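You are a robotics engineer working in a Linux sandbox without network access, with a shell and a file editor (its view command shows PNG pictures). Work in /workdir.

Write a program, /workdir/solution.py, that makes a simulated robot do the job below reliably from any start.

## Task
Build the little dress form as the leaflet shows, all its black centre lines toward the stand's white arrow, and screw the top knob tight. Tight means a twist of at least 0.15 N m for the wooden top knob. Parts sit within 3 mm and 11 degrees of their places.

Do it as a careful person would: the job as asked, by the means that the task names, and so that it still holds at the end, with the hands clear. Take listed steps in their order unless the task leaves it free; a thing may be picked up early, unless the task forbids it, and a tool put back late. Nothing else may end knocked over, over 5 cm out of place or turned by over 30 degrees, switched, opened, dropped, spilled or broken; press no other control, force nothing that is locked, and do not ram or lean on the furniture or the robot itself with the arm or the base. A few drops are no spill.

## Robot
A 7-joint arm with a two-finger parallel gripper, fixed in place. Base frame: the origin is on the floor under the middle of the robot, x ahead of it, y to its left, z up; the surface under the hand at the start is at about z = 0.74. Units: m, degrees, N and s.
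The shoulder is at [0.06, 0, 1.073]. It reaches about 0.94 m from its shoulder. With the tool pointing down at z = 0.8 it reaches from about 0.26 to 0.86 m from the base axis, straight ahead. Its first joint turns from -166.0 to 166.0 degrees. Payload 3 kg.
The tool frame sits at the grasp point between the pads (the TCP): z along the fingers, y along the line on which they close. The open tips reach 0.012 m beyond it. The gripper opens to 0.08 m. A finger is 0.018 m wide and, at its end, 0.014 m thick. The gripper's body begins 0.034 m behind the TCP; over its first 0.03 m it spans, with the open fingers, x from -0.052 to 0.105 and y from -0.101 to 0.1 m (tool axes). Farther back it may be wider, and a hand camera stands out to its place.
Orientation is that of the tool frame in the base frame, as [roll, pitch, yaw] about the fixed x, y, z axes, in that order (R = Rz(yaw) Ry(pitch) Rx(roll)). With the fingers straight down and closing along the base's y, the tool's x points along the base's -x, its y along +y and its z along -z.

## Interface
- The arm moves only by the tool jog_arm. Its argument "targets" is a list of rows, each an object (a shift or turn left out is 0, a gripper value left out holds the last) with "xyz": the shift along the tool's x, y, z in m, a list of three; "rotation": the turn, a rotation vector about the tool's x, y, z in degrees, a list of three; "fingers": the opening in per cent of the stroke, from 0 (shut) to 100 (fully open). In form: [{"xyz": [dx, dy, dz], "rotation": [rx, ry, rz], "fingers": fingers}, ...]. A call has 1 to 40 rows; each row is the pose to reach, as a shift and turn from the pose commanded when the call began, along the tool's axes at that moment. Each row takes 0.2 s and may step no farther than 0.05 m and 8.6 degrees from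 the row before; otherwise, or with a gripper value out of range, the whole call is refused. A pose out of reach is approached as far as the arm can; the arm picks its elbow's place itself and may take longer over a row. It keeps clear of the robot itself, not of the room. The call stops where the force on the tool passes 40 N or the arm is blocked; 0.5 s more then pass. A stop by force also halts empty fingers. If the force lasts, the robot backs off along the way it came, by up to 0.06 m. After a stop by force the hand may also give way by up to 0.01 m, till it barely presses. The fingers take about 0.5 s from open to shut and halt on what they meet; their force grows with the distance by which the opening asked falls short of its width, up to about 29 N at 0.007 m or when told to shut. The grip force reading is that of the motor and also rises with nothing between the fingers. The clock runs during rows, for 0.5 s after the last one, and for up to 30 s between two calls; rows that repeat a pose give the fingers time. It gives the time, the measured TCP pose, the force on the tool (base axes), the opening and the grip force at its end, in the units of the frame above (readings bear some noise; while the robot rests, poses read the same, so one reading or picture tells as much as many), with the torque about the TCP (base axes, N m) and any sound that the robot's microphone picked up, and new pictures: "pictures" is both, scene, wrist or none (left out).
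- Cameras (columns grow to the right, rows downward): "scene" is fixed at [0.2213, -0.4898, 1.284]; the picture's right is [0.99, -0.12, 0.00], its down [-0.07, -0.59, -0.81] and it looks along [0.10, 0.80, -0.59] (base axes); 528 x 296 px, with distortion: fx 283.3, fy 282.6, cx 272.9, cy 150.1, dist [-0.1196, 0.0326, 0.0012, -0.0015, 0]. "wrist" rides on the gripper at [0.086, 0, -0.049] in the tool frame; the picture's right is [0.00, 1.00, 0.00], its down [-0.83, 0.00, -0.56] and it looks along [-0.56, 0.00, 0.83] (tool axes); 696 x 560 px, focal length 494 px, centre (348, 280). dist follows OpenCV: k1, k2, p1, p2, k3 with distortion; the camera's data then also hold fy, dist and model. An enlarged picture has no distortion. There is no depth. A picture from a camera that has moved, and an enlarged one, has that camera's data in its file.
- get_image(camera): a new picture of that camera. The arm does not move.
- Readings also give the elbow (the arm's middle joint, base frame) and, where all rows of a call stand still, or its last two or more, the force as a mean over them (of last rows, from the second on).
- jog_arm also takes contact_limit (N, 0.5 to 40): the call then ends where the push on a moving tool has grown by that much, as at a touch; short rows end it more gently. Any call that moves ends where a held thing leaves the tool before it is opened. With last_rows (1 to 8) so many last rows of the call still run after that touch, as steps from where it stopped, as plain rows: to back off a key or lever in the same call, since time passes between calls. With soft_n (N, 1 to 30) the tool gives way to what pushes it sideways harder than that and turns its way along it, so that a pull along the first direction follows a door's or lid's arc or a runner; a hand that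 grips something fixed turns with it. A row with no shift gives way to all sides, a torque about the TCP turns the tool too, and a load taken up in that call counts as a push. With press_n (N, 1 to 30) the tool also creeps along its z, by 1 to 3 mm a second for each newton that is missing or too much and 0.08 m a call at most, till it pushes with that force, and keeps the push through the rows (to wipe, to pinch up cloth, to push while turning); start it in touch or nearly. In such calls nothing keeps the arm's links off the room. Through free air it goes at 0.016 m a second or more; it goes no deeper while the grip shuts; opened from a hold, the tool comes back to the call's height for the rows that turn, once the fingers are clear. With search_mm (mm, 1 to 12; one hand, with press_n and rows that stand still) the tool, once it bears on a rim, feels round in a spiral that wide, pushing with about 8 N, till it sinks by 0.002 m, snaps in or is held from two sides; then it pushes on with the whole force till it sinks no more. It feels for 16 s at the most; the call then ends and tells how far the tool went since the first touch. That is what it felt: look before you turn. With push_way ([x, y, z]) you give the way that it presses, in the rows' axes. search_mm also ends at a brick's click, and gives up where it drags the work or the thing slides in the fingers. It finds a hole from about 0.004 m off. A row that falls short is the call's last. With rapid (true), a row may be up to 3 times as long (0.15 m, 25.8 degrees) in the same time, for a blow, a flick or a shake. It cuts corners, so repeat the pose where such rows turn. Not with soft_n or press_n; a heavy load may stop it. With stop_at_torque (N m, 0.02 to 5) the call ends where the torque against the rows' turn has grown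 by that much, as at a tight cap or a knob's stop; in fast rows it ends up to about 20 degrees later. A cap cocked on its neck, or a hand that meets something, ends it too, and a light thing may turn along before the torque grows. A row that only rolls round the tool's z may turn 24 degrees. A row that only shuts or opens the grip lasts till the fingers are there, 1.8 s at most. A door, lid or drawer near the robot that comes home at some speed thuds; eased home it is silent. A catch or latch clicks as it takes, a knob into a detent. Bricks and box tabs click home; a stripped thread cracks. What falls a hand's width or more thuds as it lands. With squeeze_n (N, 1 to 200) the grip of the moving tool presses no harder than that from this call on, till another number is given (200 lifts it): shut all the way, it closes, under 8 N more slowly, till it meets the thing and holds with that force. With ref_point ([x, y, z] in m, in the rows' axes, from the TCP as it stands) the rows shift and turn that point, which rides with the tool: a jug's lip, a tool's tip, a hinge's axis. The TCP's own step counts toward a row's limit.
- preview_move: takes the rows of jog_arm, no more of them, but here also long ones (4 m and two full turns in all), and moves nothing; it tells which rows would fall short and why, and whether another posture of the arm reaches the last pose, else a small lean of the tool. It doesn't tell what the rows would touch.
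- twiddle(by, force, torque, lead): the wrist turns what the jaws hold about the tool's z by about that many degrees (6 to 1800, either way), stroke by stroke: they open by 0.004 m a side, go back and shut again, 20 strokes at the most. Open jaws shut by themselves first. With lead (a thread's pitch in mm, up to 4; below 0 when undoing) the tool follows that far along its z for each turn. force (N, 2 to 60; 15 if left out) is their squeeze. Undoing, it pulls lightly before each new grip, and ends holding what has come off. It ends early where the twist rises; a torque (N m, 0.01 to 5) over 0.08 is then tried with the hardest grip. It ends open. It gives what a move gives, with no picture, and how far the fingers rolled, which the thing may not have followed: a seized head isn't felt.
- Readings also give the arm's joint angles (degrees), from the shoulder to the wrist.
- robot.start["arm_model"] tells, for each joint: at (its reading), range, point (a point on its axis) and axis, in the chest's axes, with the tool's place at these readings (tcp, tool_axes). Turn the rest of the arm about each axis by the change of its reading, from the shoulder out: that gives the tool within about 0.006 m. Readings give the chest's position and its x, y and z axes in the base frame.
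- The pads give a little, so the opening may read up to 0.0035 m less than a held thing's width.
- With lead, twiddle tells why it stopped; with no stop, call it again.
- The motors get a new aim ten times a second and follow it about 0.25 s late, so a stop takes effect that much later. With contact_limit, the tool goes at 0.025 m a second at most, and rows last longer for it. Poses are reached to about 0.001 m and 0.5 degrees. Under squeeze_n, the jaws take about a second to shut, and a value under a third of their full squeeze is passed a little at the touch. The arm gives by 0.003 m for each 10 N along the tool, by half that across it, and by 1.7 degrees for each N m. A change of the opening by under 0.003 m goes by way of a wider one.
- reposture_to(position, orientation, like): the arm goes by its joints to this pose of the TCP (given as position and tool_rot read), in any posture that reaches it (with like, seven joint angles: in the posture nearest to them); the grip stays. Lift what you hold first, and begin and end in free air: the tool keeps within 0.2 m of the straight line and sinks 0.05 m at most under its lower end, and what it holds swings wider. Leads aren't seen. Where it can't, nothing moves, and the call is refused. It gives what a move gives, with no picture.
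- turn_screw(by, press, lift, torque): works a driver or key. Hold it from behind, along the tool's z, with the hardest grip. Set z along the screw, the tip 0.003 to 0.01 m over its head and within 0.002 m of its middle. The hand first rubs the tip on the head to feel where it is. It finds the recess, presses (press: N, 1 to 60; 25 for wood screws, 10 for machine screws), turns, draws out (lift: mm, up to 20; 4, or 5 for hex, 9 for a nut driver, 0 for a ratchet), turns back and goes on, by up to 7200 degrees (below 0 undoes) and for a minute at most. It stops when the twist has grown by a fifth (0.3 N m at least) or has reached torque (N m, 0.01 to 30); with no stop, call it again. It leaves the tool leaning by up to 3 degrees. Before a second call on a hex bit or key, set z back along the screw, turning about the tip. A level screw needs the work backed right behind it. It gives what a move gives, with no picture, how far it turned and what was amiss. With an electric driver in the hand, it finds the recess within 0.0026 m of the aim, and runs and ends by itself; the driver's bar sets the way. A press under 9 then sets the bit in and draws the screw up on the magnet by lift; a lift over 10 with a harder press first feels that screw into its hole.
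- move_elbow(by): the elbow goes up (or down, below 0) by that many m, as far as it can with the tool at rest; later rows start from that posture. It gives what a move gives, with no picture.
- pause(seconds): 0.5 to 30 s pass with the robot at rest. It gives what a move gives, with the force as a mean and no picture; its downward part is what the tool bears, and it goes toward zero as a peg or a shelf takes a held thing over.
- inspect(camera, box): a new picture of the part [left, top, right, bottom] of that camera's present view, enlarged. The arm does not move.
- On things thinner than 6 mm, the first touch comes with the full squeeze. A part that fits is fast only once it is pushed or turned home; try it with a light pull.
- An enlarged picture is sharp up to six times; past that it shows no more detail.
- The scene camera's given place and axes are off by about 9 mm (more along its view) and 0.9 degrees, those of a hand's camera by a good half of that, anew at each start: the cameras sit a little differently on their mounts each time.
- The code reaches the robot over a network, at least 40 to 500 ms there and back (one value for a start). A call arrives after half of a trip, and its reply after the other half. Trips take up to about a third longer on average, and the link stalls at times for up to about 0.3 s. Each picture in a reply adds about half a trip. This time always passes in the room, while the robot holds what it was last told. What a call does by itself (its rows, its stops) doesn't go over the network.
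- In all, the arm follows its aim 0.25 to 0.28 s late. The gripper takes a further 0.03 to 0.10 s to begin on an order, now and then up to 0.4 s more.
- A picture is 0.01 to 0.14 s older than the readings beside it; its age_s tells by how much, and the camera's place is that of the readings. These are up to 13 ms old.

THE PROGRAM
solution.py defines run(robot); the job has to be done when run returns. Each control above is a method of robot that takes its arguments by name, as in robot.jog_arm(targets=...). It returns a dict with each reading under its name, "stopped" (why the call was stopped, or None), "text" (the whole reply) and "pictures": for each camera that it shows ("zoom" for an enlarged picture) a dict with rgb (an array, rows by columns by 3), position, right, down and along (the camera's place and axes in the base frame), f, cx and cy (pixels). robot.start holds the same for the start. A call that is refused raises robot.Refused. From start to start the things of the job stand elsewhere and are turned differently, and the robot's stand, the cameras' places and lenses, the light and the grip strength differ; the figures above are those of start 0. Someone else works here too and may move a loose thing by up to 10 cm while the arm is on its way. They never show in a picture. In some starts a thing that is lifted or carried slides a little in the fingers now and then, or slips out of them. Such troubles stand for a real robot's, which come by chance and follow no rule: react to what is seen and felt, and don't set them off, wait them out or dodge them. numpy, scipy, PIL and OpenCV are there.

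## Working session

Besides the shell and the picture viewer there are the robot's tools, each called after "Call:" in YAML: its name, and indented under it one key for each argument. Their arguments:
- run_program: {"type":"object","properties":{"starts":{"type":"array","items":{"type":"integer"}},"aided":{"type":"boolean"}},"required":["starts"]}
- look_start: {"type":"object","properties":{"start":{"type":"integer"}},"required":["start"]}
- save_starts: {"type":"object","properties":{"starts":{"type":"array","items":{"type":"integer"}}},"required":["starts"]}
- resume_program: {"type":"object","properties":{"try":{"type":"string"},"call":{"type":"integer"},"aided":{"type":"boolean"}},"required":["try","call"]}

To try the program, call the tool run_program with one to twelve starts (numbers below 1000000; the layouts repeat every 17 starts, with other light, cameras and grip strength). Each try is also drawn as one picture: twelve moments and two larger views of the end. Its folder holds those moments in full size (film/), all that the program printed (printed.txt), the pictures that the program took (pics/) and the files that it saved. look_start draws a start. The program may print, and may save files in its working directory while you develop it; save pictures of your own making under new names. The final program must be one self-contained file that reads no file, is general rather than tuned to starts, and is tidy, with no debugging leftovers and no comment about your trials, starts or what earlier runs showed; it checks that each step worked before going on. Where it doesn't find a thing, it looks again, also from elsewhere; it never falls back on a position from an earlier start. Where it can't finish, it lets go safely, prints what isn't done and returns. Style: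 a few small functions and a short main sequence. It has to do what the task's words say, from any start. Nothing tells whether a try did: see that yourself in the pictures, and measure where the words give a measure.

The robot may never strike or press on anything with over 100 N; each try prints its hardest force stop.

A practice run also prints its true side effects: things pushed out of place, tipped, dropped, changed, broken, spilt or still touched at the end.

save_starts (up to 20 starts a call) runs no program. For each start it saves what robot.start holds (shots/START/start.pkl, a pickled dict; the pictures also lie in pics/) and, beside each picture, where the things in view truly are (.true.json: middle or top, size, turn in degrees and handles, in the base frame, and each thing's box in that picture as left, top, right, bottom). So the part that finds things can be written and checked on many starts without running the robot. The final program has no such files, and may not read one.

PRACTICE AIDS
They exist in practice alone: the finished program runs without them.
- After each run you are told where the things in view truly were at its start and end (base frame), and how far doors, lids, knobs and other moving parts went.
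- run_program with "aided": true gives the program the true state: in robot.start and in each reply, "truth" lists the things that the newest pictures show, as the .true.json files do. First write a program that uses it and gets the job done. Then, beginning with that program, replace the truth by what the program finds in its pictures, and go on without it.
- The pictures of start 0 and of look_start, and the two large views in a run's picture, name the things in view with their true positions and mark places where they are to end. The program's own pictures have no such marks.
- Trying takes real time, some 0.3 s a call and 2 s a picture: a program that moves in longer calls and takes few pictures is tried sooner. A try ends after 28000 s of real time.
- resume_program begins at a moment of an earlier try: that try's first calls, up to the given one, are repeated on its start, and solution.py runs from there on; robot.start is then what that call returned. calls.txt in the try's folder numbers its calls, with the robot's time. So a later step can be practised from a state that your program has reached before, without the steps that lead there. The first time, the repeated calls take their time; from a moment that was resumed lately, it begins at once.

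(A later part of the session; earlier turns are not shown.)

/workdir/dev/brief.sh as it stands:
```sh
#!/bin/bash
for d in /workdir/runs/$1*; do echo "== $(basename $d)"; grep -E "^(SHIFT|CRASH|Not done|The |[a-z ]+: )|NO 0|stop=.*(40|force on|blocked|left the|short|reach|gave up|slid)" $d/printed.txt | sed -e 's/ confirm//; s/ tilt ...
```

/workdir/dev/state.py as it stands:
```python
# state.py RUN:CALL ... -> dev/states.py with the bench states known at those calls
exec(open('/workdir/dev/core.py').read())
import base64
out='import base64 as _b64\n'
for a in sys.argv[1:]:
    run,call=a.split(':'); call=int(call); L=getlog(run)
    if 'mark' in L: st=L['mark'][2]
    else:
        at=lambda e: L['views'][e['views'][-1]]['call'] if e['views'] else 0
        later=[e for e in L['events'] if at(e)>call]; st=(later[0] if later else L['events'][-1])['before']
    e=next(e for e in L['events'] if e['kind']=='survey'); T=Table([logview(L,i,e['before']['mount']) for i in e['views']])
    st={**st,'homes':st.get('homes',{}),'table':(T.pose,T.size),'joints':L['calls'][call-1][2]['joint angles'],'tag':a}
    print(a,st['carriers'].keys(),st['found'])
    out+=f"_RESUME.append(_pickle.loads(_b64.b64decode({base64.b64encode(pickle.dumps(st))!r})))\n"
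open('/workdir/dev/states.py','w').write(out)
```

Call:
run_program:
  starts: [198,199,200,201,202,203,195,191,188,192,197]
  aided: true

```text
start 198: the program ran to its end; ended at 2109 s after 725 calls; force stops 0; side effects: none; picture: runs/051_start198/film.png
truly, at the start (base frame, m): form stand middle [0.472, 0.338, 0.864], turned -126.0 degrees; brass seat ring middle [0.592, 0.191, 0.751], turned 148.0 degrees; hip section middle [0.35, 0.207, 0.758], turned 11.0 degrees; waist section middle [0.656, 0.386, 0.756], turned -26.0 degrees; rib section middle [0.263, 0.335, 0.754], turned 73.0 degrees; chest section middle [0.517, 0.098, 0.756], turned -7.0 degrees; shoulder section middle [0.178, 0.612, 0.755], turned 69.0 degrees; neck section middle [0.317, 0.514, 0.75], turned -111.0 degrees; steel neck ring middle [0.651, 0.155, 0.751], turned 148.0 degrees; padded arm middle [0.761, 0.256, 0.835], turned -20.0 degrees; padded arm middle [0.702, 0.277, 0.835], turned 160.0 degrees; wooden top knob middle [0.376, 0.399, 0.755], turned -140.0 degrees; ring rest middle [0.619, 0.174, 0.744], turned -32.0 degrees; arm rest middle [0.731, 0.267, 0.82], turned -20.0 degrees
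truly, at the end (base frame, m): form stand middle [0.477, 0.357, 0.864], turned -126.0 degrees; hip section middle [0.478, 0.357, 0.814], turned -126.0 degrees; waist section middle [0.477, 0.357, 0.848], turned -129.0 degrees; rib section middle [0.477, 0.357, 0.878], turned -128.0 degrees; chest section middle [0.477, 0.357, 0.908], turned -128.0 degrees; shoulder section middle [0.477, 0.357, 0.938], turned -128.0 degrees; neck section middle [0.477, 0.357, 0.963], turned -130.0 degrees; steel neck ring middle [0.478, 0.357, 0.976], turned -12.0 degrees; padded arm middle [0.495, 0.443, 0.756], turned -126.0 degrees; padded arm middle [0.441, 0.312, 0.884], turned -128.0 degrees; wooden top knob middle [0.477, 0.357, 0.995], turned -41.0 degrees; dress form leaflet middle [0.433, 0.646, 0.873], turned -44.0 degrees; arm rest middle [0.731, 0.267, 0.82], turned -19.0 degrees; ring rest middle [0.619, 0.174, 0.744], turned -32.0 degrees

start 199: the program ran to its end; ended at 2644 s after 904 calls; force stops 0; side effects: form arm1 on the floor; picture: runs/051_start199/film.png
truly, at the start (base frame, m): form stand middle [0.33, 0.518, 0.864], turned -118.0 degrees; brass seat ring middle [0.388, 0.385, 0.751], turned 146.0 degrees; hip section middle [0.181, 0.65, 0.758], turned 52.0 degrees; waist section middle [0.685, 0.431, 0.756], turned 115.0 degrees; rib section middle [0.021, 0.647, 0.754], turned 177.0 degrees; chest section middle [0.486, 0.182, 0.756], turned -129.0 degrees; shoulder section middle [0.219, 0.757, 0.755], turned 131.0 degrees; neck section middle [0.241, 0.421, 0.75], turned 69.0 degrees; steel neck ring middle [0.446, 0.346, 0.751], turned 146.0 degrees; padded arm middle [0.534, 0.446, 0.835], turned -81.0 degrees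; padded arm middle [0.524, 0.508, 0.835], turned 99.0 degrees; wooden top knob middle [0.375, 0.241, 0.755], turned 1.0 degrees; ring rest middle [0.415, 0.367, 0.744], turned -34.0 degrees
truly, at the end (base frame, m): form stand middle [0.33, 0.518, 0.864], turned -118.0 degrees; hip section middle [0.33, 0.518, 0.814], turned -119.0 degrees; chest section middle [0.33, 0.518, 0.908], turned -120.0 degrees; shoulder section middle [0.33, 0.518, 0.938], turned -120.0 degrees; neck section middle [0.33, 0.519, 0.963], turned -122.0 degrees; padded arm middle [0.301, 0.469, 0.884], turned -120.0 degrees; padded arm middle [0.015, 0.328, 0.008], turned -168.0 degrees; wooden top knob middle [0.33, 0.518, 0.995], turned -85.0 degrees

start 200: the program ran to its end; ended at 2099 s after 797 calls; force stops 0; side effects: none; picture: runs/051_start200/film.png
truly, at the start (base frame, m): form stand middle [0.501, 0.534, 0.864], turned -64.0 degrees; brass seat ring middle [0.421, 0.425, 0.751], turned 139.0 degrees; hip section middle [0.157, 0.719, 0.758], turned -26.0 degrees; waist section middle [0.341, 0.344, 0.756], turned -99.0 degrees; rib section middle [0.248, 0.575, 0.754], turned 170.0 degrees; chest section middle [0.727, 0.327, 0.756], turned -137.0 degrees; shoulder section middle [0.283, 0.448, 0.755], turned -135.0 degrees; neck section middle [0.203, 0.492, 0.75], turned 58.0 degrees; steel neck ring middle [0.474, 0.379, 0.751], turned 139.0 degrees; padded arm middle [0.678, 0.444, 0.835], turned -36.0 degrees; padded arm middle [0.628, 0.48, 0.835], turned 144.0 degrees; wooden top knob middle [0.096, 0.53, 0.755], turned -108.0 degrees; ring rest middle [0.445, 0.404, 0.744], turned -41.0 degrees; arm rest middle [0.653, 0.462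, 0.82], turned -36.0 degrees
truly, at the end (base frame, m): form stand middle [0.5, 0.533, 0.864], turned -64.0 degrees; hip section middle [0.5, 0.533, 0.814], turned -65.0 degrees; waist section middle [0.5, 0.533, 0.848], turned -65.0 degrees; rib section middle [0.5, 0.533, 0.878], turned -66.0 degrees; chest section middle [0.499, 0.533, 0.907], turned -67.0 degrees; shoulder section middle [0.5, 0.533, 0.938], turned -66.0 degrees; neck section middle [0.5, 0.533, 0.963], turned -68.0 degrees; steel neck ring middle [0.499, 0.534, 0.976], turned -100.0 degrees; padded arm middle [0.656, 0.436, 0.836], turned -26.0 degrees; padded arm middle [0.522, 0.48, 0.884], turned -67.0 degrees; wooden top knob middle [0.5, 0.533, 0.995], turned -50.0 degrees

start 201: the program ran to its end; ended at 1444 s after 608 calls; force stops 0; side effects: none; picture: runs/051_start201/film.png
truly, at the start (base frame, m): form stand middle [0.58, 0.298, 0.864], turned 66.0 degrees; brass seat ring middle [0.647, 0.168, 0.751], turned 112.0 degrees; hip section middle [0.343, 0.529, 0.758], turned 66.0 degrees; waist section middle [0.489, 0.452, 0.756], turned 146.0 degrees; rib section middle [0.216, 0.406, 0.754], turned -162.0 degrees; chest section middle [0.596, 0.042, 0.756], turned 162.0 degrees; shoulder section middle [0.441, 0.221, 0.755], turned 140.0 degrees; neck section middle [0.3, 0.349, 0.75], turned -147.0 degrees; steel neck ring middle [0.674, 0.103, 0.751], turned 112.0 degrees; padded arm middle [0.843, 0.127, 0.835], turned -78.0 degrees; padded arm middle [0.83, 0.188, 0.835], turned 102.0 degrees; wooden top knob middle [0.259, 0.594, 0.755], turned -14.0 degrees; thick washer middle [0.086, 0.525, 0.755], turned -45.0 degrees; thick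 washer middle [0.126, 0.564, 0.755], turned -45.0 degrees; washer rest middle [0.106, 0.544, 0.748], turned -45.0 degrees; yellow fly weight middle [0.202, 0.633, 0.753], turned 135.0 degrees
truly, at the end (base frame, m): form stand middle [0.58, 0.298, 0.864], turned 65.0 degrees; hip section middle [0.58, 0.299, 0.814], turned 64.0 degrees; waist section middle [0.58, 0.298, 0.848], turned 64.0 degrees; rib section middle [0.58, 0.298, 0.878], turned 63.0 degrees; chest section middle [0.58, 0.298, 0.908], turned 63.0 degrees; shoulder section middle [0.58, 0.298, 0.939], turned 63.0 degrees; neck section middle [0.58, 0.298, 0.963], turned 62.0 degrees; steel neck ring middle [0.58, 0.299, 0.976], turned -120.0 degrees; padded arm middle [0.554, 0.247, 0.884], turned -117.0 degrees; padded arm middle [0.606, 0.349, 0.884], turned 63.0 degrees; wooden top knob middle [0.58, 0.298, 0.995], turned 83.0 degrees; ring rest middle [0.66, 0.138, 0.744], turned -68.0 degrees; dress form leaflet middle [0.533, 0.632, 0.873], turned -45.0 degrees; arm rest middle [0.836, 0.158, 0.82], turned -78.0 degrees

start 202: the program ran to its end; ended at 1425 s after 560 calls; force stops 0; side effects: none; picture: runs/051_start202/film.png
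truly, at the start (base frame, m): form stand middle [0.436, 0.54, 0.864], turned -137.0 degrees; brass seat ring middle [0.516, 0.319, 0.751], turned 136.0 degrees; hip section middle [0.37, 0.397, 0.758], turned -137.0 degrees; waist section middle [0.449, 0.213, 0.756], turned -118.0 degrees; rib section middle [0.181, 0.512, 0.754], turned 40.0 degrees; chest section middle [0.584, 0.47, 0.756], turned 148.0 degrees; shoulder section middle [0.343, 0.66, 0.755], turned -54.0 degrees; neck section middle [0.248, 0.611, 0.75], turned 118.0 degrees; steel neck ring middle [0.566, 0.27, 0.751], turned 136.0 degrees; padded arm middle [0.754, 0.282, 0.835], turned -68.0 degrees; padded arm middle [0.73, 0.339, 0.835], turned 112.0 degrees; wooden top knob middle [0.249, 0.4, 0.755], turned -124.0 degrees
truly, at the end (base frame, m): form stand middle [0.439, 0.541, 0.864], turned -137.0 degrees; hip section middle [0.439, 0.541, 0.814], turned -138.0 degrees; waist section middle [0.439, 0.542, 0.848], turned -138.0 degrees; rib section middle [0.439, 0.541, 0.878], turned -136.0 degrees; chest section middle [0.438, 0.541, 0.907], turned -140.0 degrees; shoulder section middle [0.438, 0.542, 0.938], turned -139.0 degrees; neck section middle [0.438, 0.541, 0.963], turned -141.0 degrees; steel neck ring middle [0.438, 0.541, 0.976], turned -24.0 degrees; padded arm middle [0.482, 0.579, 0.884], turned 41.0 degrees; padded arm middle [0.395, 0.504, 0.884], turned -139.0 degrees; wooden top knob middle [0.439, 0.541, 0.995], turned -97.0 degrees; dress form leaflet middle [0.429, 0.807, 0.873], turned -44.0 degrees; ring rest middle [0.539, 0.296, 0.744], turned -44.0 degrees

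start 203: the program ran to its end; ended at 2411 s after 868 calls; force stops 0; side effects: none; picture: runs/051_start203/film.png
truly, at the start (base frame, m): form stand middle [0.456, 0.276, 0.864], turned -82.0 degrees; brass seat ring middle [0.549, 0.145, 0.751], turned 129.0 degrees; hip section middle [0.293, 0.333, 0.758], turned -123.0 degrees; waist section middle [0.515, 0.024, 0.756], turned -104.0 degrees; rib section middle [0.325, 0.459, 0.754], turned 125.0 degrees; chest section middle [0.675, -0.028, 0.756], turned 171.0 degrees; shoulder section middle [0.13, 0.457, 0.755], turned 16.0 degrees; neck section middle [0.229, 0.419, 0.75], turned 180.0 degrees; steel neck ring middle [0.594, 0.091, 0.751], turned 129.0 degrees; padded arm middle [0.649, 0.184, 0.835], turned -72.0 degrees; padded arm middle [0.63, 0.243, 0.835], turned 108.0 degrees; wooden top knob middle [0.312, 0.225, 0.755], turned 83.0 degrees; arm rest middle [0.64, 0.213, 0.82], turned -72.0 degrees; ring rest middle [0.57, 0.12, 0.744], turned -51.0 degrees; dress form leaflet middle [0.462, 0.588, 0.873], turned -49.0 degrees
truly, at the end (base frame, m): form stand middle [0.311, 0.342, 0.864], turned -81.0 degrees; hip section middle [0.311, 0.342, 0.814], turned -83.0 degrees; waist section middle [0.311, 0.342, 0.848], turned -83.0 degrees; rib section middle [0.311, 0.342, 0.878], turned -83.0 degrees; chest section middle [0.311, 0.342, 0.908], turned -83.0 degrees; shoulder section middle [0.31, 0.342, 0.938], turned -83.0 degrees; neck section middle [0.311, 0.342, 0.963], turned -84.0 degrees; steel neck ring middle [0.311, 0.342, 0.976], turned -129.0 degrees; padded arm middle [0.317, 0.285, 0.884], turned -83.0 degrees; padded arm middle [0.304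, 0.399, 0.884], turned 96.0 degrees; wooden top knob middle [0.311, 0.342, 0.995], turned -69.0 degrees; dress form leaflet middle [0.462, 0.588, 0.873], turned -49.0 degrees

start 195: the program ran to its end; ended at 2248 s after 900 calls; force stops 0; side effects: none; picture: runs/051_start195/film.png
truly, at the start (base frame, m): form stand middle [0.775, 0.421, 0.864], turned 49.0 degrees; brass seat ring middle [0.658, 0.338, 0.751], turned 143.0 degrees; hip section middle [0.3, 0.403, 0.758], turned -171.0 degrees; waist section middle [0.618, 0.069, 0.756], turned 77.0 degrees; rib section middle [0.498, 0.36, 0.754], turned -168.0 degrees; chest section middle [0.846, 0.077, 0.756], turned -38.0 degrees; shoulder section middle [0.426, 0.531, 0.755], turned -155.0 degrees; neck section middle [0.399, 0.294, 0.75], turned 90.0 degrees; steel neck ring middle [0.714, 0.295, 0.751], turned 143.0 degrees; padded arm middle [0.815, 0.221, 0.835], turned -36.0 degrees; padded arm middle [0.765, 0.257, 0.835], turned 144.0 degrees; wooden top knob middle [0.577, 0.447, 0.755], turned 174.0 degrees; ring rest middle [0.684, 0.318, 0.744], turned -37.0 degrees
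truly, at the end (base frame, m): form stand middle [0.511, 0.275, 0.864], turned 51.0 degrees; hip section middle [0.511, 0.275, 0.814], turned 52.0 degrees; waist section middle [0.511, 0.275, 0.848], turned 49.0 degrees; rib section middle [0.511, 0.275, 0.878], turned 50.0 degrees; chest section middle [0.511, 0.275, 0.908], turned 50.0 degrees; shoulder section middle [0.511, 0.275, 0.938], turned 49.0 degrees; neck section middle [0.511, 0.275, 0.963], turned 48.0 degrees; steel neck ring middle [0.51, 0.275, 0.976], turned -74.0 degrees; padded arm middle [0.548, 0.319, 0.884], turned 49.0 degrees; padded arm middle [0.474, 0.231, 0.884], turned -131.0 degrees; wooden top knob middle [0.511, 0.275, 0.995], turned 177.0 degrees; ring rest middle [0.695, 0.334, 0.744], turned -37.0 degrees; arm rest middle [0.79, 0.238, 0.82], turned -56.0 degrees

start 191: the program ran to its end; ended at 1782 s after 737 calls; force stops 0; side effects: none; picture: runs/051_start191/film.png
truly, at the start (base frame, m): form stand middle [0.153, 0.466, 0.864], turned 35.0 degrees; brass seat ring middle [0.354, 0.445, 0.751], turned 158.0 degrees; hip section middle [-0.033, 0.511, 0.758], turned -135.0 degrees; waist section middle [0.553, 0.316, 0.756], turned 180.0 degrees; rib section middle [-0.161, 0.527, 0.754], turned -118.0 degrees; chest section middle [0.6, 0.422, 0.756], turned 66.0 degrees; shoulder section middle [0.299, 0.67, 0.755], turned 48.0 degrees; neck section middle [0.009, 0.402, 0.75], turned 45.0 degrees; steel neck ring middle [0.419, 0.419, 0.751], turned 158.0 degrees; padded arm middle [0.498, 0.57, 0.835], turned -6.0 degrees; padded arm middle [0.436, 0.577, 0.835], turned 174.0 degrees; wooden top knob middle [0.449, 0.328, 0.755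], turned 49.0 degrees; ring rest middle [0.384, 0.433, 0.744], turned -22.0 degrees
truly, at the end (base frame, m): form stand middle [0.153, 0.465, 0.864], turned 35.0 degrees; chest section middle [0.153, 0.465, 0.908], turned 32.0 degrees; shoulder section middle [0.153, 0.465, 0.938], turned 33.0 degrees; neck section middle [0.153, 0.465, 0.963], turned 31.0 degrees; steel neck ring middle [0.154, 0.465, 0.976], turned -1.0 degrees; padded arm middle [0.105, 0.434, 0.884], turned -147.0 degrees; padded arm middle [0.202, 0.496, 0.884], turned 33.0 degrees; wooden top knob middle [0.153, 0.465, 0.995], turned 150.0 degrees; dress form leaflet middle [-0.023, 0.719, 0.873], turned 1.0 degrees; ring rest middle [0.384, 0.433, 0.744], turned -22.0 degrees

start 188: the program ran to its end; ended at 2711 s after 1205 calls; force stops 0; side effects: none; picture: runs/051_start188/film.png
truly, at the start (base frame, m): form stand middle [0.553, 0.4, 0.864], turned 44.0 degrees; brass seat ring middle [0.694, 0.312, 0.751], turned 121.0 degrees; hip section middle [0.286, 0.654, 0.758], turned -77.0 degrees; waist section middle [0.604, 0.227, 0.756], turned 59.0 degrees; rib section middle [0.53, 0.577, 0.754], turned 48.0 degrees; chest section middle [0.678, 0.48, 0.756], turned 32.0 degrees; shoulder section middle [0.403, 0.474, 0.755], turned 163.0 degrees; neck section middle [0.448, 0.607, 0.75], turned 62.0 degrees; steel neck ring middle [0.73, 0.252, 0.751], turned 121.0 degrees; padded arm middle [0.864, 0.272, 0.835], turned -33.0 degrees; padded arm middle [0.812, 0.306, 0.835], turned 147.0 degrees; wooden top knob middle [0.297, 0.523, 0.755], turned -164.0 degrees
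truly, at the end (base frame, m): form stand middle [0.491, 0.337, 0.864], turned 45.0 degrees; hip section middle [0.491, 0.337, 0.814], turned 42.0 degrees; waist section middle [0.491, 0.337, 0.848], turned 44.0 degrees; rib section middle [0.491, 0.337, 0.878], turned 43.0 degrees; chest section middle [0.491, 0.337, 0.908], turned 42.0 degrees; shoulder section middle [0.491, 0.337, 0.938], turned 42.0 degrees; neck section middle [0.491, 0.337, 0.963], turned 40.0 degrees; steel neck ring middle [0.491, 0.337, 0.976], turned -112.0 degrees; padded arm middle [0.741, 0.052, 0.748], turned -129.0 degrees; padded arm middle [0.534, 0.376, 0.884], turned 41.0 degrees; wooden top knob middle [0.491, 0.337, 0.995], turned -106.0 degrees

start 192: the program ran to its end; ended at 3206 s after 1285 calls; force stops 0; side effects: none; picture: runs/051_start192/film.png
truly, at the start (base frame, m): form stand middle [0.496, 0.479, 0.864], turned -108.0 degrees; brass seat ring middle [0.589, 0.28, 0.751], turned 163.0 degrees; hip section middle [0.275, 0.435, 0.758], turned 70.0 degrees; waist section middle [0.688, 0.45, 0.756], turned 73.0 degrees; rib section middle [0.269, 0.626, 0.754], turned 74.0 degrees; chest section middle [0.714, 0.122, 0.756], turned 144.0 degrees; shoulder section middle [0.397, 0.649, 0.755], turned -38.0 degrees; neck section middle [0.141, 0.61, 0.75], turned -27.0 degrees; steel neck ring middle [0.656, 0.259, 0.751], turned 163.0 degrees; padded arm middle [0.829, 0.343, 0.835], turned -18.0 degrees; padded arm middle [0.77, 0.363, 0.835], turned 162.0 degrees; wooden top knob middle [0.252, 0.784, 0.755], turned 35.0 degrees; ring rest middle [0.62, 0.27, 0.744], turned -17.0 degrees
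truly, at the end (base frame, m): form stand middle [0.496, 0.479, 0.864], turned -108.0 degrees; hip section middle [0.496, 0.479, 0.814], turned -108.0 degrees; waist section middle [0.496, 0.479, 0.848], turned -108.0 degrees; rib section middle [0.496, 0.479, 0.878], turned -109.0 degrees; chest section middle [0.496, 0.479, 0.908], turned -109.0 degrees; shoulder section middle [0.496, 0.479, 0.938], turned -109.0 degrees; neck section middle [0.496, 0.479, 0.963], turned -111.0 degrees; steel neck ring middle [0.495, 0.479, 0.976], turned -22.0 degrees; padded arm middle [0.785, 0.177, 0.759], turned -36.0 degrees; padded arm middle [0.478, 0.425, 0.884], turned -109.0 degrees; wooden top knob middle [0.496, 0.479, 0.995], turned -79.0 degrees; dress form leaflet middle [0.489, 0.798, 0.873], turned -42.0 degrees; ring rest middle [0.62, 0.27, 0.744], turned -17.0 degrees; arm rest middle [0.781, 0.344, 0.82], turned -18.0 degrees

start 197: the program ran to its end; ended at 2127 s after 933 calls; force stops 0; side effects: none; picture: runs/051_start197/film.png
truly, at the start (base frame, m): form stand middle [0.653, 0.442, 0.864], turned 141.0 degrees; brass seat ring middle [0.646, 0.261, 0.751], turned 133.0 degrees; hip section middle [0.386, 0.407, 0.758], turned 175.0 degrees; waist section middle [0.524, 0.316, 0.756], turned 166.0 degrees; rib section middle [0.255, 0.655, 0.754], turned 73.0 degrees; chest section middle [0.574, 0.176, 0.756], turned 17.0 degrees; shoulder section middle [0.347, 0.557, 0.755], turned -173.0 degrees; neck section middle [0.253, 0.456, 0.75], turned -42.0 degrees; steel neck ring middle [0.694, 0.209, 0.751], turned 133.0 degrees; padded arm middle [0.816, 0.304, 0.835], turned -82.0 degrees; padded arm middle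 [0.808, 0.365, 0.835], turned 98.0 degrees; wooden top knob middle [0.582, 0.522, 0.755], turned 29.0 degrees
truly, at the end (base frame, m): form stand middle [0.625, 0.373, 0.864], turned 151.0 degrees; hip section middle [0.625, 0.373, 0.814], turned 150.0 degrees; waist section middle [0.625, 0.373, 0.848], turned 150.0 degrees; rib section middle [0.625, 0.373, 0.878], turned 150.0 degrees; chest section middle [0.625, 0.373, 0.907], turned 150.0 degrees; shoulder section middle [0.625, 0.373, 0.938], turned 150.0 degrees; neck section middle [0.625, 0.373, 0.963], turned 149.0 degrees; steel neck ring middle [0.625, 0.373, 0.976], turned -12.0 degrees; padded arm middle [0.674, 0.343, 0.884], turned -30.0 degrees; padded arm middle [0.575, 0.402, 0.884], turned 150.0 degrees; wooden top knob middle [0.625, 0.373, 0.995], turned -91.0 degrees; arm rest middle [0.794, 0.318, 0.82], turned -82.0 degrees; ring rest middle [0.668, 0.237, 0.744], turned -47.0 degrees
```

```bash
cd /workdir; for s in 198 199 200 188 192; do W=150 dev/brief.sh 051_start$s | grep -v "NO 0" | grep -v "^SHIFTED" | awk '/first arm|second arm|arm rest/{f=1} f||/^==/' ; done
```

```text
== 051_start198
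second arm: it slipped out of the fingers
second arm: there is no room to take hold of it
second arm: there is no room to take hold of it
second arm: there is no room to take hold of it
Not done: fitting the second arm.
== 051_start199
first arm: it slipped out of the fingers
SHIFT arm rest (529.3,477.0,740.0) yaw 98.5 -> (529.3,477.0,740.0) yaw 118.5 tilt 0.0 lift 0.012 lean 0
SHIFT second arm (281.1,398.4,745.7) yaw 6.8 tilt 87.8 -> (220.2,382.7,745.7) yaw 51.8 tilt 87.8 lift 0.012 lean 88
 #598 t=1639 {} p=[226.8, 396.3, 783.0] F=[0.1, 1.2, 0.1] gap=0.0 j7=-16.1 stop= 3: the held thing left the tool
second arm: it slipped out of the fingers
 #650 t=1776 {} p=[218.2, 390.8, 781.5] F=[-0.3, 0.2, 0.7] gap=0.0 j7=-13.3 stop= 3: the held thing left the tool
second arm: it slipped out of the fingers
 #702 t=1921 {} p=[200.2, 379.3, 932.5] F=[0.2, 0.6, 0.1] gap=0.017 j7=-26.5 thud, thud, thud, thud stop= 9: the held thing left the tool
second arm: it slipped out of the fingers
second arm: it, or the stand, is not to be seen
second arm: it, or the stand, is not to be seen
second arm: it, or the stand, is not to be seen
Not done: fitting the second arm.
== 051_start200
SHIFT arm rest (652.2,462.1,740.0) yaw 144.4 -> (652.2,462.1,740.0) yaw 124.4 tilt 0.0 lift 0.012 lean 0
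second arm: it slipped out of the fingers
SHIFT second arm (846.1,271.6,743.3) yaw -139.8 tilt 88.4 -> (629.9,282.3,743.3) yaw -49.8 tilt 88.4 lift 0.012 lean 88
second arm: it had fallen over and has been turned
second arm: it, or the stand, is not to be seen
second arm: the second arm is no longer where it was
second arm: it, or the stand, is not to be seen
second arm: it, or the stand, is not to be seen
Not done: fitting the second arm.
== 051_start188
SHIFT arm rest (838.1,289.6,740.0) yaw 146.4 -> (804.8,216.8,740.0) yaw 126.4 tilt 0.0 lift 0.012 lean 22
second arm: it slipped out of the fingers
SHIFT second arm (710.6,-1.2,777.7) yaw 174.3 tilt 88.0 -> (699.5,79.8,777.7) yaw 39.3 tilt 88.0 lift 0.012 lean 88
second arm: the fingers met something on their way to the second arm
second arm: the fingers met something on their way to the second arm
second arm: the fingers met something on their way to the second arm
second arm: the fingers met something on their way to the second arm
SHIFT second arm (696.8,72.9,777.7) yaw 46.0 tilt 88.0 -> (684.9,89.0,777.7) yaw 46.0 tilt 88.0 lift 0.012 lean 88
second arm: the fingers met something on their way to the second arm
second arm: the fingers met something on their way to the second arm
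second arm: the fingers met something on their way to the second arm
second arm: the fingers met something on their way to the second arm
second arm: the fingers met something on their way to the second arm
second arm: the fingers met something on their way to the second arm
second arm: the fingers met something on their way to the second arm
SHIFT arm rest (804.4,215.7,740.0) yaw 126.3 -> (818.7,273.9,740.0) yaw 146.4 tilt 0.0 lift 0.012 lean 8
Not done: fitting the second arm.
== 051_start192
SHIFT arm rest (799.2,352.9,740.0) yaw 161.9 -> (745.1,327.0,740.0) yaw 141.9 tilt 0.0 lift 0.012 lean 15
second arm: it slipped out of the fingers
SHIFT second arm (809.6,127.8,749.5) yaw -152.8 tilt 87.4 -> (729.3,118.0,749.5) yaw 117.2 tilt 87.4 lift 0.012 lean 87
second arm: the fingers closed to 21 mm, not 42
second arm: the fingers closed to 20 mm, not 42
second arm: the fingers closed to 20 mm, not 42
second arm: the fingers closed to 20 mm, not 42
SHIFT second arm (775.9,104.3,749.5) yaw 159.4 tilt 87.4 -> (734.3,118.0,749.5) yaw 114.4 tilt 87.4 lift 0.012 lean 87
second arm: the fingers closed to 20 mm, not 42
second arm: the fingers closed to 20 mm, not 42
second arm: the fingers closed to 20 mm, not 42
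second arm: the fingers closed to 20 mm, not 42
SHIFT second arm (784.9,106.8,749.5) yaw 162.5 tilt 87.4 -> (742.6,118.3,749.5) yaw 117.5 tilt 87.4 lift 0.012 lean 87
second arm: the fingers closed to 21 mm, not 42
second arm: the fingers closed to 20 mm, not 42
second arm: the fingers closed to 20 mm, not 42
SHIFT arm rest (745.0,326.5,740.0) yaw 142.0 -> (781.1,343.7,740.0) yaw 161.9 tilt 0.0 lift 0.012 lean 8
Not done: fitting the second arm.
```

```bash
cd /workdir; ls; wc -l src/*.py; diff -rq src dev/src_v7; cat dev/build.sh
```

```text
dev
lay.py
leaf.png
m.png
m154.png
m157.png
m_scene.png
pics
runs
shots
solution.py
src
start0
   79 src/a_geometry.py
  149 src/b_shapes.py
  195 src/c_vision.py
  153 src/d_table.py
  134 src/e_reach.py
  133 src/f_hand.py
  300 src/g_bench.py
  330 src/h_plan.py
  338 src/i_job.py
   26 src/z_run.py
 1837 total
#!/bin/bash
# build.sh [dev [extra.py ...]]   (dev/state.py RUN:CALL... writes dev/states.py for resume_program)
cd /workdir; cat src/*.py > solution.py
if [ "$1" = dev ]; then shift; cat dev/trace.py "$@" >> solution.py; fi
python3 -m py_compile solution.py && wc -l solution.py; rm -rf __pycache__
```

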